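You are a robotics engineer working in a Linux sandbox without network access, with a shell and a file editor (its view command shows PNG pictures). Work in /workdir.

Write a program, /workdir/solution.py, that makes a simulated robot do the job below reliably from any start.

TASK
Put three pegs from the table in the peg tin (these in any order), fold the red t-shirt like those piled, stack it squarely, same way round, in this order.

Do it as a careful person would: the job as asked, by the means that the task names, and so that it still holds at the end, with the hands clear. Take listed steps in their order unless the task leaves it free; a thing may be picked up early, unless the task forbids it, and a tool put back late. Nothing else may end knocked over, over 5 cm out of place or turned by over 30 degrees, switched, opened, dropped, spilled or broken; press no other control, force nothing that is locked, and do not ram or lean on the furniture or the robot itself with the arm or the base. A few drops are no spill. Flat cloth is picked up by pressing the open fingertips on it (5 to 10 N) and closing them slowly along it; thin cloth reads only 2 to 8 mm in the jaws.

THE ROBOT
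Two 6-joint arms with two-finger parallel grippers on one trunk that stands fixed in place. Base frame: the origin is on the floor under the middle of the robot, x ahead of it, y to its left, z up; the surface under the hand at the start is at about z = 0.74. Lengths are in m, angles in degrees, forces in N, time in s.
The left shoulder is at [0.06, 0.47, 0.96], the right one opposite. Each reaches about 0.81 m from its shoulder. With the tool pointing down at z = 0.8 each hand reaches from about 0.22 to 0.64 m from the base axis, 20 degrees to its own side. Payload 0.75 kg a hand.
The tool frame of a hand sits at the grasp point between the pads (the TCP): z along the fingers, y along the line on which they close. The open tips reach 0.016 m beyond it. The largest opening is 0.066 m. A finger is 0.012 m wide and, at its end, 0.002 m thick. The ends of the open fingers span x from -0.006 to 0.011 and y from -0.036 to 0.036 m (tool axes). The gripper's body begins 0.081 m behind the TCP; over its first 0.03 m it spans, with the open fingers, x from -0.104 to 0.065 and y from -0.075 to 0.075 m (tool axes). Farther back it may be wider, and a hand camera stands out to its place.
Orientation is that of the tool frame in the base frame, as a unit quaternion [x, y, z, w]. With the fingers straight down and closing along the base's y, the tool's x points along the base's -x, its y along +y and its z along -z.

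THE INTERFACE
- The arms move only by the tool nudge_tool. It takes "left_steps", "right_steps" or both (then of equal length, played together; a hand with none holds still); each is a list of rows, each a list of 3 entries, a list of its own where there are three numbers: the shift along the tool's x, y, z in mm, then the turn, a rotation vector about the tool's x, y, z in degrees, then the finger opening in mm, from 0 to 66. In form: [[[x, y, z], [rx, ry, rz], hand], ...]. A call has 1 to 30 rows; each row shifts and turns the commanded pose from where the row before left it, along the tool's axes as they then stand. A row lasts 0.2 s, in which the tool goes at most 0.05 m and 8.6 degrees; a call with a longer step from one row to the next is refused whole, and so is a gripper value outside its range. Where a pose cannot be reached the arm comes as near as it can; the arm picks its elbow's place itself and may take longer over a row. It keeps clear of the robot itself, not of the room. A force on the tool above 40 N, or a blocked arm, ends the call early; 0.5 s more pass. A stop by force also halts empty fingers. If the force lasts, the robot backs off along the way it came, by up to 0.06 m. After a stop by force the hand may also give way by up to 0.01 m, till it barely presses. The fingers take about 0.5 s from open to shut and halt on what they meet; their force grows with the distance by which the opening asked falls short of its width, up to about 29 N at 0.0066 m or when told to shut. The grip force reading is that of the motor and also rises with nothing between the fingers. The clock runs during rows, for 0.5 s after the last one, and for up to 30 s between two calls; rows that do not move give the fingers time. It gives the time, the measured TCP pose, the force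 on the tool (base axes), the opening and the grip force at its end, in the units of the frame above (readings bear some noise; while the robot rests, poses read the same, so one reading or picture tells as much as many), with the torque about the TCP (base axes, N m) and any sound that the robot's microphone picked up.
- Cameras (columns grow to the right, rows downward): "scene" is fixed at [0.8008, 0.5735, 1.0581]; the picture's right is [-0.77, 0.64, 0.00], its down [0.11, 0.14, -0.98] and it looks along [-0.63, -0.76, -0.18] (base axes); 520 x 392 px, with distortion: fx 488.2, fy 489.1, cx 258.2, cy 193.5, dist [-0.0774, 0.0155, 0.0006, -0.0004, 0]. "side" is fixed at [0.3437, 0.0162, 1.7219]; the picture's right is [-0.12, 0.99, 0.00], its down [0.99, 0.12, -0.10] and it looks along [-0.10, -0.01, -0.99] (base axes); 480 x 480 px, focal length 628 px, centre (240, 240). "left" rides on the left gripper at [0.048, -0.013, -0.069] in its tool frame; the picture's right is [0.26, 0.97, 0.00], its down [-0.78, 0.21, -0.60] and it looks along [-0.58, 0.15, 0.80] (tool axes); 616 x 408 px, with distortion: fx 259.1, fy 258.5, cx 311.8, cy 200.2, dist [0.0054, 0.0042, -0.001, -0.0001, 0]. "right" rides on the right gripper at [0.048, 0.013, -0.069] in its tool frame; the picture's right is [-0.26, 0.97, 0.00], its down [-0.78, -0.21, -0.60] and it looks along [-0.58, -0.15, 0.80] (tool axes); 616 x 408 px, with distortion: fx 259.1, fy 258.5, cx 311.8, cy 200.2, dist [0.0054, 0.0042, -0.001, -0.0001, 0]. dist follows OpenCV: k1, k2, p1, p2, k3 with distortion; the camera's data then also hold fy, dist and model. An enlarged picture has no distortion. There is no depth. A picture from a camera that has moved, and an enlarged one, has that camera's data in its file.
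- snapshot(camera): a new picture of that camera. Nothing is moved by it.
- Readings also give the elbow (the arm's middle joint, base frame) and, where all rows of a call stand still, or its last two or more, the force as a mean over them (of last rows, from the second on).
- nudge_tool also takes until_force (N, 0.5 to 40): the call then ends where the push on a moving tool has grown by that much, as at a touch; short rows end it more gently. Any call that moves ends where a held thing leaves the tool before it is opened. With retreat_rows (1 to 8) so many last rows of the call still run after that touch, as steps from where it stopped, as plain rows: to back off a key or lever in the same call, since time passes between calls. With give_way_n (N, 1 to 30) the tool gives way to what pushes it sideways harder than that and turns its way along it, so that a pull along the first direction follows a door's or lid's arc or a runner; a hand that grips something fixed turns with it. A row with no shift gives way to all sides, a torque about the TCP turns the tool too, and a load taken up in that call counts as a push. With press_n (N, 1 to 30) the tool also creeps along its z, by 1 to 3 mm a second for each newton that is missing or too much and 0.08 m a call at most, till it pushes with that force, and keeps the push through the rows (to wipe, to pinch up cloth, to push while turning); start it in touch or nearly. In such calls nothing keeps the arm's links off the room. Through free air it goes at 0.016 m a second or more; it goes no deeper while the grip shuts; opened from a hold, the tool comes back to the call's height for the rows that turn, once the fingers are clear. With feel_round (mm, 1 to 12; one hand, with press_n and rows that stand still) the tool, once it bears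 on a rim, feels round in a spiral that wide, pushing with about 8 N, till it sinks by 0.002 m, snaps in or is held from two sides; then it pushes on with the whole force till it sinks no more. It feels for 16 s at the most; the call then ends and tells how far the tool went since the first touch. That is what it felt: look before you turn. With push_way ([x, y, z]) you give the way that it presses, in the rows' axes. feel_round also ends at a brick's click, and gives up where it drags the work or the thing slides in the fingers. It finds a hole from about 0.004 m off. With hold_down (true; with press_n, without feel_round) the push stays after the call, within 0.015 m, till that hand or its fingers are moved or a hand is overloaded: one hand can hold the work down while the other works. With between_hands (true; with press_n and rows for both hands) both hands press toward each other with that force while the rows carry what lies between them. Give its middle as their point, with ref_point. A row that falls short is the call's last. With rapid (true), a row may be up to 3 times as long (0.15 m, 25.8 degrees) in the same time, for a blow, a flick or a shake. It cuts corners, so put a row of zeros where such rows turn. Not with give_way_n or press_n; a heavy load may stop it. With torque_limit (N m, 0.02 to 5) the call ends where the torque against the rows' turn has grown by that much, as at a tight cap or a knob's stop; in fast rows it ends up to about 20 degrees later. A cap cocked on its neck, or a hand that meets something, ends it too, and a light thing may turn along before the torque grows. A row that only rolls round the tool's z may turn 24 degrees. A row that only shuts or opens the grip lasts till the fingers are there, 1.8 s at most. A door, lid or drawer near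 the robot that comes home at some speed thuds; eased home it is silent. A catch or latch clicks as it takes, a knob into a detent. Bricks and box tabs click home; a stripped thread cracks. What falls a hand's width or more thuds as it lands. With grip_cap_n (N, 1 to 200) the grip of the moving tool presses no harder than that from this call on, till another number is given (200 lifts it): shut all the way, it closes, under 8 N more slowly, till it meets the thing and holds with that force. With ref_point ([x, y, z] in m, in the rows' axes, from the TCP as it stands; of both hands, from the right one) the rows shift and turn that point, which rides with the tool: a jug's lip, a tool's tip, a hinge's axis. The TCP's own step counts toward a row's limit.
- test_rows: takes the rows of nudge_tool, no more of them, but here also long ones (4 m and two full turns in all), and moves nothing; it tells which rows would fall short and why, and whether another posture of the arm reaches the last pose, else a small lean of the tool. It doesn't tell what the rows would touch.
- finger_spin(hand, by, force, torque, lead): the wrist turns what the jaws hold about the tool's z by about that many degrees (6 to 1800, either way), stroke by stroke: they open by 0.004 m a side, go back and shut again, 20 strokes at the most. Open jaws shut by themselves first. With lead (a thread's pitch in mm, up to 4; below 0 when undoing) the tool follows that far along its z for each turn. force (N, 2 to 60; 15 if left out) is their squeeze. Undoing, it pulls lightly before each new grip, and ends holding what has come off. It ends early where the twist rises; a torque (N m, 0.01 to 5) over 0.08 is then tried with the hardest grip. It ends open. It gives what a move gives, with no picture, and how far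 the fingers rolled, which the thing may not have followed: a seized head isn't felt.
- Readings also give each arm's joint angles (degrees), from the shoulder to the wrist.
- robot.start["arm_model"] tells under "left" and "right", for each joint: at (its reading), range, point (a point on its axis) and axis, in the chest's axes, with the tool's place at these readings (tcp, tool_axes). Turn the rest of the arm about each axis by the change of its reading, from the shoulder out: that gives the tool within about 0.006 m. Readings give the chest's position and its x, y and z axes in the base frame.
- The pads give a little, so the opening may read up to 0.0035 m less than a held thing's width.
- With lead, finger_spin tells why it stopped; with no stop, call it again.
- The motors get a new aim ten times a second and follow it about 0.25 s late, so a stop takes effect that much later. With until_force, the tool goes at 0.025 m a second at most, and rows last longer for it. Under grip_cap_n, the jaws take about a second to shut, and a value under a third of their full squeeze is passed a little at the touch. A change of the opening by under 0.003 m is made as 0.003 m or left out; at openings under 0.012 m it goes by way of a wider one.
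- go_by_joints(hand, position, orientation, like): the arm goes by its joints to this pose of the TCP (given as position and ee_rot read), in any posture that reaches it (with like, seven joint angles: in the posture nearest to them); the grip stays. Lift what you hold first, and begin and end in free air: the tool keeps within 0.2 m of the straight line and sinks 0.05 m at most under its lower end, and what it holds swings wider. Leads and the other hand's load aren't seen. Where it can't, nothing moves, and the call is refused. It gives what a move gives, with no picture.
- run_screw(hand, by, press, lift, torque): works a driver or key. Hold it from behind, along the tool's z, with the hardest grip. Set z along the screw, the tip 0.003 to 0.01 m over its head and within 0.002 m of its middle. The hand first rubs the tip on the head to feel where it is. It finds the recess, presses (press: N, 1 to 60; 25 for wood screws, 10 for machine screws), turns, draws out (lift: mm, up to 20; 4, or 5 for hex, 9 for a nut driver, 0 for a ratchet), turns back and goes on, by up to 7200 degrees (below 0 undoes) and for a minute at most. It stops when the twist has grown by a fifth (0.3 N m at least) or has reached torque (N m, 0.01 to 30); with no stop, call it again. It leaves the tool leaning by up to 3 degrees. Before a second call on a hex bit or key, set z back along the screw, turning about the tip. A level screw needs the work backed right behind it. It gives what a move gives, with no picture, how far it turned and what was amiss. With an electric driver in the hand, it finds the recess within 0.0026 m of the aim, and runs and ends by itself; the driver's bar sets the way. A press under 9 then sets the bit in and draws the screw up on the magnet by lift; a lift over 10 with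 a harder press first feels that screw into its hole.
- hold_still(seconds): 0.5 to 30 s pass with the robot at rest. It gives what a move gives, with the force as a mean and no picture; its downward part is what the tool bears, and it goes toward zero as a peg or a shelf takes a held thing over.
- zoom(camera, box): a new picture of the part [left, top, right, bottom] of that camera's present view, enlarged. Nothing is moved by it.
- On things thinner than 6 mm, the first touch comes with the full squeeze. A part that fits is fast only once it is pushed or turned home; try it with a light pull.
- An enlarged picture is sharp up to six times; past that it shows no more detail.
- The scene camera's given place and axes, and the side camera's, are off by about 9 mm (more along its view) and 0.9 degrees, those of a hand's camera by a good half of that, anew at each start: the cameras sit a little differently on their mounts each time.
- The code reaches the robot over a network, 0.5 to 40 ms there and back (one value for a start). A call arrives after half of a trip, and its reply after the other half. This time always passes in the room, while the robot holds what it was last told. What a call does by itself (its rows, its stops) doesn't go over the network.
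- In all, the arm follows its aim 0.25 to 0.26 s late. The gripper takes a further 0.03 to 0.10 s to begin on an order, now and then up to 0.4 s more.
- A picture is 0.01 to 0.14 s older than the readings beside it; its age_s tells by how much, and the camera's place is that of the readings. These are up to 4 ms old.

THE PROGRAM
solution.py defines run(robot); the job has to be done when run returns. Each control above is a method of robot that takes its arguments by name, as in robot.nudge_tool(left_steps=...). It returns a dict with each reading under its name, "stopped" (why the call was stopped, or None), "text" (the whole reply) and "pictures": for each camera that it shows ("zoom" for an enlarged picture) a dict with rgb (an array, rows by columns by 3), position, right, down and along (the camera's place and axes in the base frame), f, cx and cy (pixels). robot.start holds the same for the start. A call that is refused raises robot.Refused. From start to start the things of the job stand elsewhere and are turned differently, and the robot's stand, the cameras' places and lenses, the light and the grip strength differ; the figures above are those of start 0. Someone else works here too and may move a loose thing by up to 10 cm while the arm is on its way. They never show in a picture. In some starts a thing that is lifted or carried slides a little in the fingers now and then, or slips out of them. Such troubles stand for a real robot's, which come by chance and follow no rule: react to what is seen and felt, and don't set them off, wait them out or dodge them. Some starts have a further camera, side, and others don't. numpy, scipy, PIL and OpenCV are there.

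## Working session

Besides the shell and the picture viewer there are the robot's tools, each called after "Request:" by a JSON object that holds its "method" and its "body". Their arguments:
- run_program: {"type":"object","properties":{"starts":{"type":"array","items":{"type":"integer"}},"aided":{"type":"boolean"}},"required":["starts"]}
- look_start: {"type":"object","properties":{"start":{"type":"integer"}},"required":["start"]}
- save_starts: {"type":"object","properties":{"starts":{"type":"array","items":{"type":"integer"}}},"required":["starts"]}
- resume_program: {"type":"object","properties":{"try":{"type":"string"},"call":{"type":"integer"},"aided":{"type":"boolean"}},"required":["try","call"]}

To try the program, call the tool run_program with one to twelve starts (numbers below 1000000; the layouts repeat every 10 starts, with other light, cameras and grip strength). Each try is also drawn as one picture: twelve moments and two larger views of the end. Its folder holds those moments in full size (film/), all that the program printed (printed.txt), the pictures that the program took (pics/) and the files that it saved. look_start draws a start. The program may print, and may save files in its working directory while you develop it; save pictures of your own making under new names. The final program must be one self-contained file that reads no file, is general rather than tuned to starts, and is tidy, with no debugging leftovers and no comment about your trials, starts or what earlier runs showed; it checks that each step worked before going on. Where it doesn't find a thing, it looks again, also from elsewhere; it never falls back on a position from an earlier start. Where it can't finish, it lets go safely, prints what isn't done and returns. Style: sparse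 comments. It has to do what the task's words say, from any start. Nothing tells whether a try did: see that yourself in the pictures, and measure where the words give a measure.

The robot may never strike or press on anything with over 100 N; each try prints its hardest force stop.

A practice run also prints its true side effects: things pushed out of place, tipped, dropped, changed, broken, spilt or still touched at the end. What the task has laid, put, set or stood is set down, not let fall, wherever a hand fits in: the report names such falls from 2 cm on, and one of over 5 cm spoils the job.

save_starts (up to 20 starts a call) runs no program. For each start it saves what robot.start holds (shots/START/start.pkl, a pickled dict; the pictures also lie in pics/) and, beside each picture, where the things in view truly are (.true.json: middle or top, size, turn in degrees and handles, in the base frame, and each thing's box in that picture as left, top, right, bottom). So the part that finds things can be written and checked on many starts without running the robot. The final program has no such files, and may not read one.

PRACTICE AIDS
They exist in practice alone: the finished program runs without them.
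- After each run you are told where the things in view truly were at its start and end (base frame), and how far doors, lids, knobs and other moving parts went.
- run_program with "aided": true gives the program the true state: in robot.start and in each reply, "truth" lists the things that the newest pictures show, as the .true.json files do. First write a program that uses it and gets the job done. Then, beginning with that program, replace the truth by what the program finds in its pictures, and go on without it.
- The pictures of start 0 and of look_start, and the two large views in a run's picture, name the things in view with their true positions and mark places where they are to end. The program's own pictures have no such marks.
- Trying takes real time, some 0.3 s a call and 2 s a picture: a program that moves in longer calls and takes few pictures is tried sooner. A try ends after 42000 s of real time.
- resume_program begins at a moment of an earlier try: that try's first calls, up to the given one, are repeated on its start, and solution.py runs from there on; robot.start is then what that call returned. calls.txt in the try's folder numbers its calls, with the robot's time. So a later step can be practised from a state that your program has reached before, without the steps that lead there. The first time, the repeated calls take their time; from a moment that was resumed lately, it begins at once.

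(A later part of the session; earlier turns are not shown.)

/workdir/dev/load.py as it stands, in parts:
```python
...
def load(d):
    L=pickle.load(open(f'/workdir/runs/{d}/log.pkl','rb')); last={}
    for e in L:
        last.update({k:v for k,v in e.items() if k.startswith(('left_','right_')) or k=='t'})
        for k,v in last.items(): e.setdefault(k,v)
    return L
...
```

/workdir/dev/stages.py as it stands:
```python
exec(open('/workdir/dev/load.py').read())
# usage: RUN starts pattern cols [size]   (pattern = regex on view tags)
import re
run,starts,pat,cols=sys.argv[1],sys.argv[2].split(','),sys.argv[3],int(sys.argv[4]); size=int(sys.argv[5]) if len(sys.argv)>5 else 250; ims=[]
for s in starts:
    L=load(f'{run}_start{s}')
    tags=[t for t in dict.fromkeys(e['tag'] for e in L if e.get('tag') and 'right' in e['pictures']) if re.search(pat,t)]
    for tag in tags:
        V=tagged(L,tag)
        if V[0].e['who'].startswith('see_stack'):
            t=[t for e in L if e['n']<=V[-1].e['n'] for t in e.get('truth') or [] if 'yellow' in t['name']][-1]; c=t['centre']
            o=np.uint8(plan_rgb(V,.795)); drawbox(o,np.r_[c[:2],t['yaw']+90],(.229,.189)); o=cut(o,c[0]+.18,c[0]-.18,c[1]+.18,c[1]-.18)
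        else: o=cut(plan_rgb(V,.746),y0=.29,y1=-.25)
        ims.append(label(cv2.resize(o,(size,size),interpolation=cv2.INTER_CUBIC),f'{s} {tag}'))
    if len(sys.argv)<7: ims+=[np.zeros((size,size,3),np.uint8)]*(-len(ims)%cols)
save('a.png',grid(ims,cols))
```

```bash
cd /workdir
cat dev/show.py; grep -n "SEE\|PUSH\|PEEK\|FAILED\|TAKE\|REFUSED\|Stopped\|Not done" runs/014_start20/log.txt | cut -c1-260 | tail -60; cat runs/014_start20/printed.txt
```

```text
def classes(v):
    o=np.dstack([np.exp(v.grey)*.5]*3)
    for m,c in((v.wood,(90,130,150)),(v.tin,(255,255,255)),(v.red,(0,0,255)),(v.blue,(255,0,0)),(v.yellow,(0,255,255)),(~v.clear,(60,0,60))): o[m]=c
    return np.uint8(o)
def plan_view(V,z=TABLE+.01):
    o=np.zeros((ROWS,COLUMNS,3))
    for n,c in(('wood',(90,130,150)),('tin',(255,255,255)),('red',(0,0,255)),('blue',(255,0,0)),('yellow',(0,255,255))):
        o+=share(V,n,z)[0][...,None]*c
    return np.uint8(np.clip(o,0,255))
def draw(o,xy,c=(0,255,0),closed=True):
    p=np.int32(np.rint(cell(np.atleast_2d(xy))[:,::-1]))
    if len(p)==1: cv2.circle(o,tuple(p[0].tolist()),3,c,1)
    else: cv2.polylines(o,[p],closed,c,1)
def drawbox(o,place,size,c=(0,255,0)): draw(o,to_table(place,np.array([[1,1],[1,-1],[-1,-1],[-1,1]])*np.array(size[:2])/2),c)
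def grid(ims,n):
    h=max(i.shape[0] for i in ims); w=max(i.shape[1] for i in ims); ims=[np.pad(i,((0,h-i.shape[0]),(0,w-i.shape[1]),(0,0))) for i in ims]
    ims+=[ims[0]*0]*(-len(ims)%n); return np.vstack([np.hstack(ims[i:i+n]) for i in range(0,len(ims),n)])
def label(o,t): o=np.ascontiguousarray(o); cv2.putText(o,str(t),(3,14),0,.5,(0,255,0),1); return o
106:SEE 1.spread  place None pile [0.383, -0.445, 3.504]
107:   PEEK 1.spread {centre:(0.431 0.148 0.773), top_z:0.843, own_corners:((0.406 0.057 0.742) (0.33 0.216 0.745) (0.404 0.212 0.741) (0.44 0.129 0.741)), lies_open:0.18, neck:(0.426 0.216 0.742)}
115:SEE 2.open_heap  place [0.216, 0.063, -134.105] pile [0.383, -0.445, 3.504]
116:   PEEK 2.open_heap {centre:(0.431 0.148 0.773), top_z:0.843, own_corners:((0.406 0.057 0.742) (0.33 0.216 0.745) (0.404 0.212 0.741) (0.44 0.129 0.741)), lies_open:0.18, neck:(0.426 0.216 0.742)}
126:TAKE <lambda><open_heap<spread<work ({left:([0.344, 0.216] [0.767, -0.642]), right:([0.424, 0.04] [-0.041, 0.999])} 0.025 0.045 40 {left:24.444, right:24.444} 0.06) -> {left:[0.359, 0.202, 0.743, 64.444, -9.059, -18.945], right:[0.425, 0.062, 0.743, 34.444
142:SEE 3.open_heap  place [0.216, 0.063, -134.105] pile [0.383, -0.445, 3.504]
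143:   PEEK 3.open_heap {centre:(0.398 0.082 0.755), top_z:0.796, own_corners:((0.507 -0.032 0.742) (0.265 -0.008 0.752) (0.382 0.175 0.75) (0.446 0.105 0.741)), lies_open:0.42, neck:(0.392 0.201 0.742)}
153:TAKE <lambda><open_heap<spread<work ({left:([0.521, -0.043] [-0.574, 0.819]), right:([0.259, -0.052] [0.574, 0.819])} 0.022 0.036 40 {left:-115, right:-35}) -> {left:[0.509, -0.025, 0.744, -75.0, 6.988, -26.08], right:[0.269, -0.037, 0.74, -35.0, 0.0, 0.0]
157:   PEEK 3.open_heap>lay1 {centre:(0.228 0.047 1.015), top_z:1.175, own_corners:((0.229 0.165 1.139) (0.233 -0.131 1.109) (0.246 -0.142 0.874) (0.205 0.22 0.924)), lies_open:0.14, neck:(0.231 0.084 0.837)}
161:   PEEK 3.open_heap>lay2 {centre:(0.5 0.03 0.748), top_z:0.785, own_corners:((0.644 0.151 0.749) (0.624 -0.128 0.741) (0.431 -0.156 0.741) (0.397 0.255 0.747)), lies_open:0.79, neck:(0.311 0.04 0.742)}
174:SEE 4.spread  place [0.216, 0.063, -134.105] pile [0.383, -0.445, 3.504]
175:   PEEK 4.spread {centre:(0.503 0.031 0.746), top_z:0.773, own_corners:((0.654 0.151 0.742) (0.635 -0.127 0.742) (0.436 -0.157 0.741) (0.398 0.255 0.747)), lies_open:0.82, neck:(0.313 0.038 0.742)}
186:TAKE <lambda><spread_by_shoulders<spread<work ({left:([0.358, 0.179] [0.931, -0.366]), right:([0.34, -0.101] [0.948, 0.318])} 0.018 0.032 40) -> {left:[0.372, 0.173, 0.74, -111.453, 0.0, 0.0], right:[0.354, -0.096, 0.74, 108.547, 0.0, 0.0]}
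190:   PEEK 4.spread>lay1 {centre:(0.686 0.015 0.969), top_z:1.145, own_corners:((0.717 0.102 0.763) (0.718 -0.103 0.745) (0.68 -0.14 1.009) (0.651 0.193 1.043)), lies_open:0.15, neck:(0.654 0.011 1.114)}
194:   PEEK 4.spread>lay2 {centre:(0.448 0.024 0.747), top_z:0.783, own_corners:((0.659 0.186 0.753) (0.684 -0.106 0.746) (0.379 -0.135 0.741) (0.346 0.191 0.741)), lies_open:0.9, neck:(0.26 0.013 0.753)}
207:SEE 5.spread  place [0.304, 0.04, 178.547] pile [0.383, -0.445, 3.504]
208:   PEEK 5.spread {centre:(0.448 0.024 0.745), top_z:0.765, own_corners:((0.659 0.186 0.753) (0.683 -0.107 0.745) (0.378 -0.135 0.741) (0.346 0.191 0.741)), lies_open:0.92, neck:(0.251 0.012 0.742)}
216:TAKE <lambda><fold_side<fold<work ({left:([0.356, 0.23] [0.085, -0.996])} 0.017 0.032 10) -> {left:[0.358, 0.217, 0.74, 4.86, 0.0, 0.0]}
219:   PEEK 5.spread>lay_over1 {centre:(0.449 -0.002 0.748), top_z:0.781, own_corners:((0.616 0.184 0.754) (0.683 -0.106 0.746) (0.378 -0.135 0.741) (0.377 0.006 0.758)), lies_open:0.72, neck:(0.251 0.012 0.742)}
230:SEE 6.fold_side  place [0.243, 0.009, -175.14] pile [0.383, -0.445, 3.504]
231:   PEEK 6.fold_side {centre:(0.449 -0.003 0.747), top_z:0.778, own_corners:((0.613 0.182 0.753) (0.683 -0.106 0.746) (0.378 -0.135 0.741) (0.379 0.004 0.757)), lies_open:0.72, neck:(0.251 0.011 0.742)}
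238:TAKE <lambda><fold_side<fold<work ({left:([0.61, 0.183] [0.085, -0.996])} 0.017 0.032 10) -> {left:[0.612, 0.169, 0.742, 4.86, 14.946, 1.271]}
241:   PEEK 6.fold_side>lay_over1 {centre:(0.45 -0.005 0.748), top_z:0.792, own_corners:((0.62 0.07 0.771) (0.683 -0.106 0.746) (0.378 -0.135 0.741) (0.38 0.006 0.756)), lies_open:0.68, neck:(0.251 0.011 0.742)}
252:SEE 7.fold_side  place [0.243, 0.009, -175.14] pile [0.383, -0.445, 3.504]
253:   PEEK 7.fold_side {centre:(0.45 -0.005 0.747), top_z:0.791, own_corners:((0.628 0.057 0.75) (0.683 -0.106 0.746) (0.378 -0.135 0.741) (0.38 0.006 0.756)), lies_open:0.68, neck:(0.251 0.011 0.742)}
260:TAKE <lambda><fold_side<fold<work ({right:([0.402, -0.176] [-0.085, 0.996])} 0.017 0.032 10) -> {right:[0.4, -0.163, 0.74, 4.86, 0.0, 0.0]}
263:   PEEK 7.fold_side>lay_over1 {centre:(0.446 0.021 0.75), top_z:0.79, own_corners:((0.628 0.054 0.749) (0.633 -0.113 0.744) (0.38 0.0 0.774) (0.38 0.017 0.755)), lies_open:0.51, neck:(0.25 0.011 0.742)}
274:SEE 8.fold_side  place [0.243, 0.009, -175.14] pile [0.383, -0.445, 3.504]
275:   PEEK 8.fold_side {centre:(0.446 0.022 0.75), top_z:0.79, own_corners:((0.628 0.054 0.748) (0.633 -0.113 0.742) (0.38 0.01 0.775) (0.379 0.019 0.754)), lies_open:0.51, neck:(0.25 0.011 0.742)}
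282:TAKE <lambda><fold_side<fold<work ({right:([0.622, -0.105] [-0.085, 0.996])} 0.017 0.032 10) -> {right:[0.621, -0.091, 0.745, 4.86, 32.881, 2.796]}
285:   PEEK 8.fold_side>lay_over1 {centre:(0.446 0.025 0.751), top_z:0.789, own_corners:((0.629 0.054 0.748) (0.623 0.003 0.764) (0.381 0.009 0.775) (0.38 0.019 0.754)), lies_open:0.47, neck:(0.25 0.011 0.742)}
296:SEE 9.fold_side  place [0.243, 0.009, -175.14] pile [0.383, -0.445, 3.504]
297:   PEEK 9.fold_side {centre:(0.446 0.024 0.75), top_z:0.789, own_corners:((0.629 0.054 0.748) (0.622 0.015 0.76) (0.381 0.009 0.775) (0.38 0.019 0.754)), lies_open:0.47, neck:(0.25 0.011 0.742)}
313:TAKE <lambda><take_end<fold_over<fold ({left:([0.238, 0.091] [0.905, -0.425]), right:([0.248, -0.065] [0.821, 0.572])} 0.028 0.045 20 {left:-115.14, right:-55.14} 0.06) -> {left:[0.26, 0.082, 0.741, -125.14, -3.453, -4.906], right:[0.275, -0.053, 0.744, -5
317:   PEEK 9.fold_side>lay_over1 {centre:(0.589 0.031 0.757), top_z:0.796, own_corners:((0.65 0.047 0.748) (0.641 0.029 0.75) (0.589 -0.029 0.754) (0.575 0.045 0.75)), lies_open:0.23, neck:(0.658 0.027 0.78)}
330:SEE 10.see_packet  place [0.243, 0.009, -175.14] pile [0.383, -0.445, 3.504]
331:   PEEK 10.see_packet {centre:(0.593 0.031 0.756), top_z:0.782, own_corners:((0.655 0.047 0.748) (0.646 0.029 0.75) (0.591 -0.029 0.754) (0.579 0.046 0.75)), lies_open:0.25, neck:(0.703 0.026 0.744)}
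338:PUSH from [0.381, -0.445, 2.793] skew 0.0 goal [0.354, 0.013, 5.274] -> ([0.358, 0.015, 2.793] right [0.387, -0.565, 0.749, 92.793, -1.072, 21.974] [0.363, -0.085, 0.749, 92.793, -1.072, 21.974])
358:PUSH from [0.376, 0.004, 2.793] skew 2.072 goal [0.354, 0.013, 3.202] -> None
368:TAKE <lambda><take_end<stack<work ({left:([0.493, 0.1] [0.996, 0.092]), right:([0.506, -0.042] [0.996, 0.092])} 0.022 0.039 20 {left:-84.726, right:-84.726} 0.06) -> {left:[0.511, 0.102, 0.741, -84.726, 0.827, -8.962], right:[0.524, -0.04, 0.744, -84.726, 
372:   PEEK 10.see_packet>stack1 {centre:(0.385 0.005 0.799), top_z:0.832, own_corners:((0.46 0.022 0.802) (0.442 0.002 0.793) (0.384 -0.054 0.794) (0.381 0.017 0.801)), lies_open:0.23, neck:(0.478 0.017 0.786)}
387:SEE 11.work [-0.0, 0.004, -0.023, -0.009] place [0.611, 0.037, 185.274] pile [0.376, 0.004, 4.865]
388:   PEEK 11.work {centre:(0.376 0.007 0.798), top_z:0.831, own_corners:((0.455 0.021 0.806) (0.434 0.0 0.795) (0.374 -0.053 0.794) (0.374 0.018 0.797)), lies_open:0.24, neck:(0.474 0.013 0.792)}
389:PUSH from [0.376, 0.004, 2.793] skew 2.072 goal [0.381, -0.445, 0.721] -> ([0.382, -0.126, 2.793] left [0.37, 0.124, 0.749, -87.207, 1.072, -21.974] [0.378, -0.026, 0.749, -87.207, 1.072, -21.974])
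467:   PEEK end {centre:(0.376 -0.062 0.793), top_z:0.826, own_corners:((0.444 -0.037 0.763) (0.421 -0.052 0.798) (0.391 -0.122 0.796) (0.375 -0.052 0.791)), lies_open:0.22, neck:(0.472 -0.04 0.789)}
Not done: pile back in its place, tin back in its place.
```

```bash
cd /workdir; time python dev/stages.py 014 20,21,23,24,25,26,27,28,29,30,31 'see_packet|work' 6 260 x
```

```text
real	0m10.043s
user	0m6.775s
sys	0m2.178s
```

View /workdir/tmp/a.png

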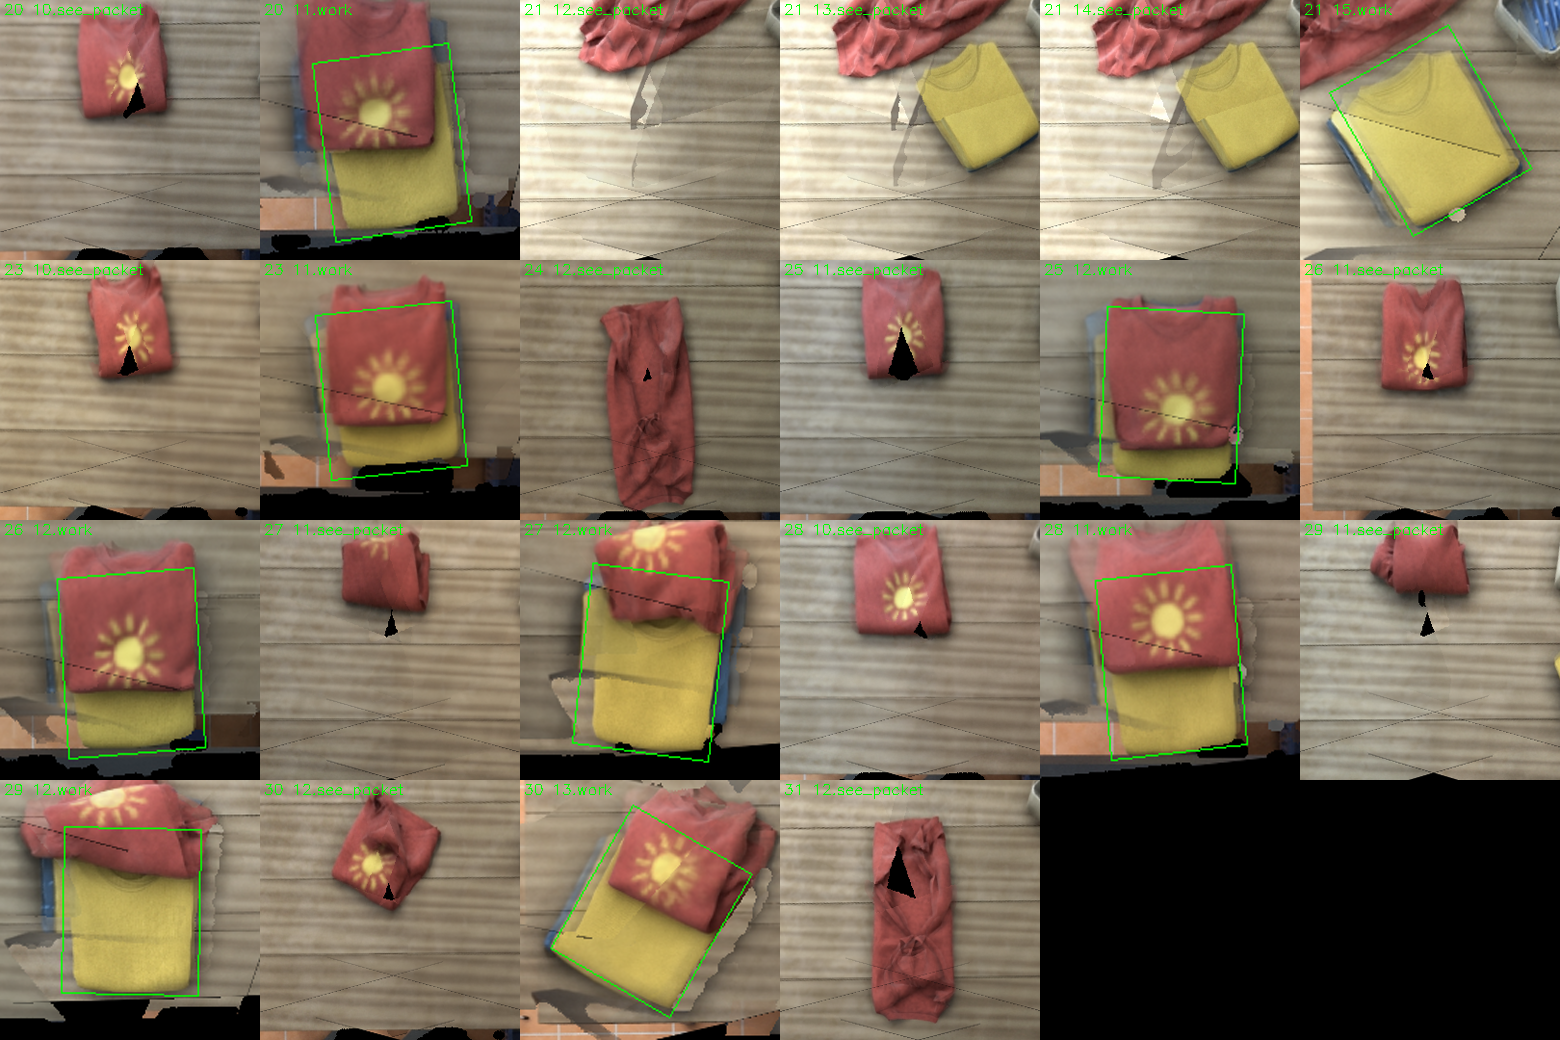

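```bash
cd /workdir; cat > tmp/t1.py <<'E'
exec(open('/workdir/dev/load.py').read())
for s in sys.argv[2].split(','):
    L=load(f'{sys.argv[1]}_start{s}'); last=None; print('==',s)
    T={}
    for e in L:
        for t in e.get('truth') or []: T[t['name']]=t
        ks=[k for k in T if 'yellow' in k or 'blue' in k and 'peg' not in k]
        now=np.array([np.r_[T[k]['centre'],T[k]['yaw']/100] for k in ks]).ravel()
        if last is None or len(now)!=len(last) or abs(now-last).max()>0.004:
            print(e['n'],e['t'],e['who'][:40],*[f"{k[:6]} {np.round(T[k]['centre'],3).tolist()} {T[k]['yaw']:.0f}" for k in ks]); last=now
print(T.keys()); print([T[k] for k in ks])
E
python tmp/t1.py 014 20,23,25,26,28
```

```text
== 20
0 0.0 __init__<<module><_run_code<_run_module_ folded [0.381, -0.444, 0.771] -89 folded [0.38, -0.453, 0.75] -92
238 281.9 slide_pile<fetch_pile<work<<module> folded [0.379, -0.374, 0.771] -84 folded [0.381, -0.377, 0.75] -86
239 284.3 slide_pile<fetch_pile<work<<module> folded [0.374, -0.219, 0.771] -84 folded [0.375, -0.221, 0.75] -87
240 287.4 slide_pile<fetch_pile<work<<module> folded [0.377, 0.002, 0.771] -86 folded [0.38, 0.0, 0.75] -88
249 302.3 pinch<take<take_end<stack folded [0.372, 0.004, 0.771] -86 folded [0.378, 0.0, 0.75] -88
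255 307.4 stack<work<<module><_run_code folded [0.29, -0.02, 0.771] -82 folded [0.369, -0.002, 0.776] -88
261 308.4 put_down<stack<work<<module> folded [0.29, -0.02, 0.771] -82 folded [0.37, -0.003, 0.78] -88
276 323.1 slide_pile<return_pile<<module><_run_cod folded [0.29, -0.02, 0.771] -82 folded [0.37, -0.003, 0.776] -88
278 325.1 slide_pile<return_pile<<module><_run_cod folded [0.29, -0.022, 0.771] -84 folded [0.367, -0.009, 0.77] -90
279 326.4 slide_pile<return_pile<<module><_run_cod folded [0.293, -0.07, 0.771] -85 folded [0.369, -0.059, 0.769] -91
280 328.1 slide_pile<return_pile<<module><_run_cod folded [0.294, -0.135, 0.771] -85 folded [0.371, -0.123, 0.75] -91
298 346.4 slide_tin<return_tin<<module><_run_code folded [0.3, -0.103, 0.771] -71 folded [0.326, -0.053, 0.75] -84
299 349.2 slide_tin<return_tin<<module><_run_code folded [0.3, -0.105, 0.771] -72 folded [0.326, -0.052, 0.75] -84
== 23
0 0.0 __init__<<module><_run_code<_run_module_ folded [0.42, -0.393, 0.771] -95 folded [0.418, -0.406, 0.75] -98
238 277.1 slide_pile<fetch_pile<work<<module> folded [0.422, -0.366, 0.771] -86 folded [0.424, -0.371, 0.75] -88
239 278.7 slide_pile<fetch_pile<work<<module> folded [0.417, -0.299, 0.771] -79 folded [0.419, -0.299, 0.75] -82
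240 280.4 slide_pile<fetch_pile<work<<module> folded [0.399, -0.208, 0.771] -69 folded [0.401, -0.212, 0.75] -72
250 294.4 slide_pile<fetch_pile<work<<module> folded [0.391, -0.183, 0.771] -71 folded [0.393, -0.185, 0.75] -74
251 295.7 slide_pile<fetch_pile<work<<module> folded [0.376, -0.116, 0.771] -75 folded [0.378, -0.115, 0.75] -77
252 297.5 slide_pile<fetch_pile<work<<module> folded [0.376, -0.022, 0.771] -85 folded [0.377, -0.029, 0.75] -85
261 311.5 pinch<take<take_end<stack folded [0.368, -0.019, 0.771] -84 folded [0.374, -0.028, 0.75] -85
267 317.0 stack<work<<module><_run_code folded [0.331, -0.027, 0.771] -84 folded [0.369, -0.029, 0.75] -84
271 318.2 put_down<stack<work<<module> folded [0.322, -0.029, 0.771] -84 folded [0.36, -0.031, 0.75] -84
290 334.0 slide_pile<return_pile<<module><_run_cod folded [0.319, -0.042, 0.771] -87 folded [0.359, -0.039, 0.75] -86
291 335.3 slide_pile<return_pile<<module><_run_cod folded [0.326, -0.104, 0.771] -86 folded [0.365, -0.098, 0.75] -85
292 337.0 slide_pile<return_pile<<module><_run_cod folded [0.339, -0.188, 0.771] -81 folded [0.378, -0.178, 0.75] -81
310 356.7 slide_tin<return_tin<<module><_run_code folded [0.307, -0.141, 0.775] -60 folded [0.312, -0.149, 0.75] -67
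311 358.6 slide_tin<return_tin<<module><_run_code folded [0.308, -0.143, 0.771] -61 folded [0.312, -0.149, 0.75] -67
322 371.7 slide_tin<return_tin<<module><_run_code folded [0.299, -0.171, 0.771] -73 folded [0.301, -0.161, 0.75] -73
331 392.0 slide_tin<return_tin<<module><_run_code folded [0.297, -0.175, 0.771] -75 folded [0.3, -0.162, 0.75] -74
332 396.0 slide_tin<return_tin<<module><_run_code folded [0.296, -0.179, 0.771] -77 folded [0.299, -0.163, 0.75] -75
340 409.8 slide_tin<return_tin<<module><_run_code folded [0.295, -0.18, 0.771] -77 folded [0.298, -0.164, 0.75] -74
== 25
0 0.0 __init__<<module><_run_code<_run_module_ folded [0.403, -0.425, 0.771] -77 folded [0.405, -0.428, 0.75] -79
261 298.6 slide_pile<fetch_pile<work<<module> folded [0.387, -0.359, 0.771] -73 folded [0.389, -0.361, 0.75] -76
262 300.8 slide_pile<fetch_pile<work<<module> folded [0.364, -0.219, 0.771] -79 folded [0.366, -0.219, 0.75] -82
263 303.9 slide_pile<fetch_pile<work<<module> folded [0.356, 0.002, 0.771] -90 folded [0.355, -0.003, 0.75] -92
274 317.3 slide_pile<fetch_pile<work<<module> folded [0.356, 0.003, 0.771] -89 folded [0.355, -0.001, 0.75] -91
275 318.4 slide_pile<fetch_pile<work<<module> folded [0.356, 0.009, 0.771] -88 folded [0.358, 0.006, 0.75] -89
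290 338.7 stack<work<<module><_run_code folded [0.309, 0.012, 0.771] -93 folded [0.358, 0.006, 0.75] -89
313 356.0 slide_pile<return_pile<<module><_run_cod folded [0.309, -0.016, 0.771] -93 folded [0.356, -0.019, 0.75] -92
314 357.5 slide_pile<return_pile<<module><_run_cod folded [0.313, -0.096, 0.771] -90 folded [0.362, -0.095, 0.75] -89
315 359.3 slide_pile<return_pile<<module><_run_cod folded [0.325, -0.21, 0.771] -86 folded [0.373, -0.203, 0.75] -85
333 378.8 slide_tin<return_tin<<module><_run_code folded [0.294, -0.197, 0.771] -78 folded [0.302, -0.199, 0.75] -68
334 382.0 slide_tin<return_tin<<module><_run_code folded [0.294, -0.199, 0.771] -79 folded [0.302, -0.199, 0.75] -68
345 395.3 slide_tin<return_tin<<module><_run_code folded [0.29, -0.207, 0.771] -82 folded [0.295, -0.205, 0.75] -63
== 26
0 0.0 __init__<<module><_run_code<_run_module_ folded [0.462, -0.544, 0.771] -81 folded [0.464, -0.546, 0.75] -84
279 317.7 slide_pile<fetch_pile<work<<module> folded [0.455, -0.501, 0.771] -73 folded [0.457, -0.504, 0.75] -76
280 319.4 slide_pile<fetch_pile<work<<module> folded [0.433, -0.41, 0.771] -71 folded [0.435, -0.413, 0.75] -73
281 321.8 slide_pile<fetch_pile<work<<module> folded [0.394, -0.279, 0.771] -67 folded [0.395, -0.284, 0.75] -69
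291 336.7 slide_pile<fetch_pile<work<<module> folded [0.379, -0.235, 0.771] -69 folded [0.38, -0.238, 0.75] -72
292 338.5 slide_pile<fetch_pile<work<<module> folded [0.355, -0.137, 0.771] -75 folded [0.355, -0.134, 0.75] -77
293 340.8 slide_pile<fetch_pile<work<<module> folded [0.348, 0.015, 0.771] -86 folded [0.349, 0.013, 0.75] -87
308 361.8 stack<work<<module><_run_code folded [0.288, 0.012, 0.771] -86 folded [0.323, 0.011, 0.75] -88
312 363.1 put_down<stack<work<<module> folded [0.288, 0.012, 0.773] -86 folded [0.323, 0.011, 0.754] -88
315 365.0 let_go<put_down<stack<work folded [0.289, 0.012, 0.771] -86 folded [0.323, 0.011, 0.75] -87
331 380.6 slide_pile<return_pile<<module><_run_cod folded [0.289, -0.015, 0.771] -88 folded [0.323, -0.014, 0.75] -89
332 382.1 slide_pile<return_pile<<module><_run_cod folded [0.296, -0.092, 0.771] -85 folded [0.33, -0.088, 0.75] -86
333 383.9 slide_pile<return_pile<<module><_run_cod folded [0.312, -0.201, 0.771] -81 folded [0.345, -0.192, 0.75] -82
== 28
0 0.0 __init__<<module><_run_code<_run_module_ folded [0.466, -0.4, 0.771] -72 folded [0.468, -0.405, 0.75] -74
237 277.2 slide_pile<fetch_pile<work<<module> folded [0.445, -0.336, 0.771] -68 folded [0.447, -0.343, 0.75] -71
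238 279.3 slide_pile<fetch_pile<work<<module> folded [0.406, -0.195, 0.771] -73 folded [0.407, -0.195, 0.75] -75
239 282.4 slide_pile<fetch_pile<work<<module> folded [0.386, 0.018, 0.771] -84 folded [0.387, 0.016, 0.75] -86
248 297.3 pinch<take<take_end<stack folded [0.383, 0.02, 0.771] -84 folded [0.385, 0.018, 0.75] -85
254 302.0 stack<work<<module><_run_code folded [0.289, 0.011, 0.772] -84 folded [0.341, 0.013, 0.752] -84
277 320.2 slide_pile<return_pile<<module><_run_cod folded [0.293, -0.008, 0.771] -85 folded [0.341, -0.002, 0.75] -87
278 321.5 slide_pile<return_pile<<module><_run_cod folded [0.295, -0.066, 0.771] -93 folded [0.341, -0.072, 0.75] -95
279 323.3 slide_pile<return_pile<<module><_run_cod folded [0.295, -0.145, 0.771] -101 folded [0.338, -0.157, 0.75] -103
297 342.9 slide_tin<return_tin<<module><_run_code folded [0.286, -0.128, 0.771] -92 folded [0.3, -0.128, 0.75] -105
298 344.6 slide_tin<return_tin<<module><_run_code folded [0.286, -0.128, 0.771] -93 folded [0.3, -0.128, 0.75] -105
309 358.7 slide_tin<return_tin<<module><_run_code folded [0.286, -0.128, 0.771] -93 folded [0.296, -0.126, 0.75] -106
322 374.3 slide_tin<return_tin<<module><_run_code folded [0.286, -0.127, 0.771] -92 folded [0.296, -0.125, 0.75] -106
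333 387.4 slide_tin<return_tin<<module><_run_code folded [0.286, -0.128, 0.771] -93 folded [0.294, -0.124, 0.75] -106
dict_keys(['peg', 'peg tin', 'red t-shirt', 'peg jaw', 'folded yellow t-shirt', 'folded blue t-shirt'])
[{'name': 'folded yellow t-shirt', 'centre': [0.286, -0.128, 0.771], 'size': [0.189, 0.229, 0.021], 'yaw': -93.0, 'tilt': 0, 'foot_top_z': [0.761, 0.782]}, {'name': 'folded blue t-shirt', 'centre': [0.294, -0.124, 0.75], 'size': [0.189, 0.229, 0.021], 'yaw': -106.0, 'tilt': 0, 'foot_top_z': [0.738, 0.762]}]
```

```bash
cd /workdir; sed -n 360,470p runs/014_start20/log.txt | cut -c1-200
```

```text
     l [0.496, 0.1, 0.801] [-85.0, 1.0, -9.0] e [1.0, 2.0, 5.0] F [1.1, -0.7, 1.1] w 37.8 
     r [0.509, -0.042, 0.804] [-85.0, -3.0, 30.0] e [1.0, 4.0, 5.0] F [1.9, 1.5, 1.5] w 38.2
#249 pinch<take<take_end<stack rows 6 t 302.3 real 4444  
     l [0.495, 0.098, 0.728] [-85.0, 1.0, -9.0] e [7.0, -1.0, 17.0] F [-6.3, 6.6, 14.3] w 37.4 
     r [0.508, -0.046, 0.73] [-85.0, -3.0, 30.0] e [8.0, 6.0, 20.0] F [-6.9, -5.3, 13.3] w 37.8
#252 pinch<take<take_end<stack rows 6 t 304.0 real 4527  
     l [0.51, 0.1, 0.732] [-85.0, 1.0, -9.0] e [3.0, -7.0, 14.0] F [-7.3, 5.5, 13.0] w 8.2 
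     r [0.524, -0.045, 0.734] [-85.0, -3.0, 30.0] e [2.0, 9.0, 14.0] F [-8.3, -5.0, 9.6] w 6.2
TAKE <lambda><take_end<stack<work ({left:([0.493, 0.1] [0.996, 0.092]), right:([0.506, -0.042] [0.996, 0.092])} 0.022 0.039 20 {left:-84.726, right:-84.726} 0.06) -> {left:[0.511, 0.102, 0.741, -84.72
#255 stack<work<<module><_run_code rows 14 t 307.4 real 4683  
     l [0.293, 0.074, 0.803] [-85.0, 2.0, -20.0] e [4.0, -1.0, -3.0] F [4.5, -5.7, -2.6] w 2.7 
     r [0.305, -0.072, 0.803] [-85.0, -2.0, 20.0] e [4.0, -0.0, -4.0] F [5.4, 5.9, -2.7] w 5.1
   PEEK 10.see_packet>stack1 {centre:(0.385 0.005 0.799), top_z:0.832, own_corners:((0.46 0.022 0.802) (0.442 0.002 0.793) (0.384 -0.054 0.794) (0.381 0.017 0.801)), lies_open:0.23, neck:(0.478 0.017 
#259 put_down<stack<work<<module> rows 2 t 308.4 real 4760  
     l [0.272, 0.073, 0.796] [-85.0, 2.0, -20.0] e [8.0, -1.0, -2.0] F [4.6, -6.1, -2.1] w 3.1 
     r [0.285, -0.075, 0.796] [-85.0, -2.0, 20.0] e [8.0, 1.0, -1.0] F [5.8, 5.3, -1.6] w 5.1
#262 let_go<put_down<stack<work rows 6 t 310.4 real 4867  
     l [0.26, 0.072, 0.881] [-85.0, 2.0, -20.0] e [-1.0, 6.0, -10.0] F [0.1, 2.6, -4.3] w 22.2 
     r [0.273, -0.076, 0.881] [-85.0, -2.0, 20.0] e [-0.0, -5.0, -7.0] F [0.4, -0.7, -3.0] w 23.8
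#265 see_stack<work<<module><_run_code rows 15 t 314.0 real 4904  
     l [0.33, 0.304, 1.04] [-81.0, -0.0, -0.0] e [-6.0, 1.0, -6.0] F [-0.1, -0.1, -3.3] w 65.9 
     r [0.255, -0.044, 1.02] [21.0, -10.0, -4.0] e [4.0, -0.0, -1.0] F [-4.5, -8.5, -3.4] w 63.6
#268 see_stack<work<<module><_run_code rows 10 t 316.6 real 4919  
     l [0.33, 0.304, 1.04] [-81.0, -0.0, -0.0] e [-5.0, 1.0, -5.0] F [-0.8, -0.9, -2.8] w 65.9 
     r [0.379, -0.126, 1.02] [91.0, 0.0, -10.0] e [-1.0, 1.0, 1.0] F [-6.7, -7.4, -4.7] w 63.6
#271 see_stack<work<<module><_run_code rows 13 t 319.8 real 4942  
     r [0.396, 0.024, 1.07] [0.0, 2.0, 30.0] e [0.0, 2.0, -0.0] F [-9.1, -9.9, -5.6] w 63.6
SEE 11.work [-0.0, 0.004, -0.023, -0.009] place [0.611, 0.037, 185.274] pile [0.376, 0.004, 4.865]
   PEEK 11.work {centre:(0.376 0.007 0.798), top_z:0.831, own_corners:((0.455 0.021 0.806) (0.434 0.0 0.795) (0.374 -0.053 0.794) (0.374 0.018 0.797)), lies_open:0.24, neck:(0.474 0.013 0.792)}
PUSH from [0.376, 0.004, 2.793] skew 2.072 goal [0.381, -0.445, 0.721] -> ([0.382, -0.126, 2.793] left [0.37, 0.124, 0.749, -87.207, 1.072, -21.974] [0.378, -0.026, 0.749, -87.207, 1.072, -21.974])
#276 slide_pile<return_pile<<module><_run_code rows 11 t 323.1 real 4970  
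     l [0.37, 0.124, 0.769] [-87.0, 1.0, -22.0] e [5.0, -3.0, 4.0] F [1.5, -1.3, 2.9] w 65.9 
     r [0.3, -0.3, 1.05] [0.0, 0.0, -0.0] e [4.0, 5.0, -0.0] F [2.7, 3.0, 1.5] w 63.6
#277 slide_pile<return_pile<<module><_run_code rows 2 t 324.0 real 4973  
     l [0.365, 0.127, 0.745] [-87.0, 1.0, -22.0] e [5.0, -3.0, 3.0] F [1.6, -0.7, 1.7] w 65.9
#278 slide_pile<return_pile<<module><_run_code rows 3 t 325.1 real 4989  
     l [0.368, 0.085, 0.746] [-87.0, 1.0, -22.0] e [2.0, 4.0, -0.0] F [-4.6, 4.9, 1.8] w 65.9
#279 slide_pile<return_pile<<module><_run_code rows 4 t 326.4 real 5032  
     l [0.373, 0.035, 0.749] [-87.0, 1.0, -22.0] e [2.0, 5.0, 0.0] F [-4.3, 6.6, 2.1] w 65.9
#280 slide_pile<return_pile<<module><_run_code rows 6 t 328.1 real 5082  
     l [0.376, -0.03, 0.749] [-87.0, 1.0, -22.0] e [3.0, 6.0, 1.0] F [-5.0, 8.6, 2.1] w 65.9
#281 slide_pile<return_pile<<module><_run_code rows 5 t 329.6 real 5121  
     l [0.374, 0.009, 0.859] [-87.0, 1.0, -22.0] e [-2.0, 0.0, -11.0] F [4.8, -7.3, -1.1] w 65.9
#282 seek_pile<slide_pile<return_pile<<module> rows 6 t 331.4 real 5127  
     l [0.333, 0.174, 1.04] [-81.0, 0.0, 0.0] e [-3.0, -3.0, -8.0] F [-1.6, 0.9, -2.7] w 65.9 
     r [0.285, -0.147, 1.02] [12.0, -15.0, -3.0] e [-0.0, -0.0, 2.0] F [-2.9, -4.6, -1.9] w 63.6
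#285 seek_pile<slide_pile<return_pile<<module> rows 10 t 334.0 real 5139  
     l [0.333, 0.174, 1.04] [-81.0, 0.0, 0.0] e [-3.0, -2.0, -7.0] F [-0.5, 0.5, -3.5] w 65.9 
     r [0.368, -0.225, 1.02] [82.0, -2.0, -15.0] e [0.0, 5.0, 2.0] F [1.6, 2.1, 3.1] w 63.6
#288 seek_pile<slide_pile<return_pile<<module> rows 5 t 335.7 real 5148  
     l [0.333, 0.174, 1.04] [-81.0, 0.0, 0.0] e [-3.0, -2.0, -7.0] F [1.0, -0.2, -4.3] w 65.9 
     r [0.314, -0.199, 1.02] [47.0, -10.0, -11.0] e [6.0, 2.0, -3.0] F [5.9, 4.2, 1.6] w 63.6
#291 seek_tin<return_tin<<module><_run_code rows 6 t 337.6 real 5157  
     l [0.421, 0.17, 1.04] [-70.0, 0.0, 0.0] e [-3.0, 1.0, 0.0] F [-6.5, 5.2, -3.5] w 65.9 
     r [0.506, -0.347, 1.02] [15.0, -14.0, -4.0] e [-1.0, 3.0, -1.0] F [-9.8, -3.1, -3.4] w 63.6
#294 slide_tin<return_tin<<module><_run_code rows 7 t 339.9 real 5168  
     r [0.546, -0.285, 0.804] [58.0, -0.0, 0.0] e [2.0, 2.0, 6.0] F [1.2, 0.6, 2.6] w 63.6
#296 slide_tin<return_tin<<module><_run_code rows 5 t 341.6 real 5174  
     r [0.544, -0.287, 0.762] [58.0, -0.0, 0.0] e [2.0, 3.0, 4.0] F [-0.2, -0.6, 0.4] w 30.0
#297 slide_tin<return_tin<<module><_run_code rows 5 t 343.5 real 5182  
     r [0.544, -0.287, 0.762] [58.0, -0.0, 0.0] e [1.0, 3.0, 2.0] F [4.1, 1.8, 2.7] w 2.3
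#298 slide_tin<return_tin<<module><_run_code rows 12 t 346.4 real 5256  
     r [0.43, -0.073, 0.764] [59.0, -0.0, 0.0] e [19.0, -15.0, 2.0] F [-0.8, -9.6, 0.8] w 2.7
#299 slide_tin<return_tin<<module><_run_code rows 5 t 349.2 real 5378  
     r [0.43, -0.073, 0.84] [59.0, -0.0, 0.0] e [-0.0, -3.0, -14.0] F [-0.6, -0.8, -2.7] w 24.6
#300 seek_tin<return_tin<<module><_run_code rows 5 t 350.8 real 5417  
     l [0.375, 0.192, 1.04] [-69.0, 0.0, 0.0] e [2.0, 1.0, -5.0] F [7.1, -5.1, 3.1] w 65.9 
     r [0.411, -0.172, 1.02] [40.0, -11.0, -10.0] e [1.0, 6.0, -9.0] F [0.3, 0.5, -2.7] w 65.9
#303 seek_tin<return_tin<<module><_run_code rows 6 t 352.8 real 5433  
     l [0.387, 0.17, 1.04] [-67.0, 0.0, 0.0] e [-1.0, 6.0, -1.0] F [-5.2, 6.3, -3.9] w 65.9 
     r [0.387, -0.126, 1.02] [-4.0, -10.0, 1.0] e [7.0, 1.0, -6.0] F [9.3, 7.5, 2.5] w 65.9
#306 slide_tin<return_tin<<module><_run_code rows 11 t 356.0 real 5472  
     r [0.469, -0.114, 0.804] [66.0, -0.0, 0.0] e [-0.0, 5.0, 8.0] F [0.8, 2.1, 2.4] w 65.9
#308 slide_tin<return_tin<<module><_run_code rows 5 t 357.6 real 5538  
     r [0.469, -0.119, 0.76] [66.0, -0.0, 0.0] e [2.0, 7.0, 7.0] F [1.5, 2.0, 2.6] w 30.0
#309 slide_tin<return_tin<<module><_run_code rows 5 t 359.3 real 5576  
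     r [0.469, -0.119, 0.76] [66.0, -0.0, 0.0] e [1.0, 7.0, 4.0] F [2.3, 2.0, 1.8] w 0.0
#310 slide_tin<return_tin<<module><_run_code rows 5 t 361.0 real 5617  
     r [0.469, -0.119, 0.84] [66.0, -0.0, 0.0] e [-4.0, 2.0, -15.0] F [-0.1, -0.1, -3.0] w 24.2
#311 seek_tin<return_tin<<module><_run_code rows 5 t 362.5 real 5626  
     l [0.386, 0.17, 1.04] [-67.0, 0.0, 0.0] e [-0.0, 4.0, -1.0] F [-4.9, 5.4, -3.5] w 65.9 
     r [0.436, -0.194, 1.02] [36.0, -12.0, -9.0] e [2.0, 5.0, -8.0] F [-4.5, -2.8, -3.3] w 65.9
#314 slide_tin<return_tin<<module><_run_code rows 6 t 364.7 real 5644  
     r [0.469, -0.114, 0.804] [66.0, -0.0, 0.0] e [5.0, 7.0, 7.0] F [0.9, 1.2, 2.4] w 65.9
#316 slide_tin<return_tin<<module><_run_code rows 5 t 366.3 real 5724  
     r [0.464, -0.121, 0.761] [66.0, -0.0, 0.0] e [4.0, 6.0, 6.0] F [1.3, 1.2, 2.9] w 30.0
#317 slide_tin<return_tin<<module><_run_code rows 5 t 368.1 real 5814  
     r [0.464, -0.121, 0.761] [66.0, -0.0, 0.0] e [3.0, 6.0, 3.0] F [0.1, 0.4, 1.1] w 0.0
#318 slide_tin<return_tin<<module><_run_code rows 5 t 369.8 real 5886  
     r [0.464, -0.121, 0.84] [66.0, -0.0, 0.0] e [-2.0, 1.0, -12.0] F [0.7, 0.7, -3.5] w 24.2
#319 seek_tin<return_tin<<module><_run_code rows 5 t 371.3 real 5896  
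     l [0.387, 0.17, 1.04] [-67.0, 0.0, 0.0] e [0.0, 3.0, -0.0] F [-3.0, 3.2, -2.2] w 65.9 
     r [0.436, -0.194, 1.02] [36.0, -12.0, -9.0] e [2.0, 3.0, 3.0] F [-9.5, -6.0, -3.6] w 65.5
#322 seek_tin<return_tin<<module><_run_code rows 6 t 373.4 real 5910  
     l [0.391, 0.191, 1.04] [-65.0, 0.0, 0.0] e [-0.0, -1.0, -4.0] F [6.2, -5.4, 2.7] w 65.9 
     r [0.398, -0.104, 1.02] [-2.0, -10.0, 0.0] e [3.0, 2.0, 3.0] F [-8.3, -8.3, -4.4] w 65.5
#325 slide_tin<return_tin<<module><_run_code rows 10 t 376.4 real 5942  
     r [0.469, -0.114, 0.804] [66.0, -0.0, 0.0] e [1.0, 8.0, 5.0] F [0.5, 1.0, 2.3] w 65.5
#327 slide_tin<return_tin<<module><_run_code rows 5 t 378.0 real 6012  
     r [0.468, -0.122, 0.763] [66.0, -0.0, 0.0] e [3.0, 6.0, 5.0] F [1.2, 1.2, 2.1] w 30.4
#328 slide_tin<return_tin<<module><_run_code rows 5 t 379.8 real 6056  
     r [0.468, -0.122, 0.763] [66.0, -0.0, 0.0] e [2.0, 5.0, 3.0] F [0.0, 0.8, 1.9] w 0.0
#329 slide_tin<return_tin<<module><_run_code rows 5 t 381.5 real 6097  
     r [0.468, -0.122, 0.84] [66.0, -0.0, 0.0] e [-4.0, 0.0, -15.0] F [-0.3, -0.9, -4.4] w 24.2
#330 <module><_run_code<_run_module_as_main rows 9 t 383.8 real 6107  
     l [0.3, 0.2, 1.05] [-0.0, 0.0, 0.0] e [3.0, 2.0, -2.0] F [5.6, -4.4, 3.9] w 65.9 
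     r [0.3, -0.2, 1.05] [0.0, 0.0, -0.0] e [8.0, -1.0, -3.0] F [4.5, 2.8, 1.1] w 65.9
   PEEK end {centre:(0.376 -0.062 0.793), top_z:0.826, own_corners:((0.444 -0.037 0.763) (0.421 -0.052 0.798) (0.391 -0.122 0.796) (0.375 -0.052 0.791)), lies_open:0.22, neck:(0.472 -0.04 0.789)}
```

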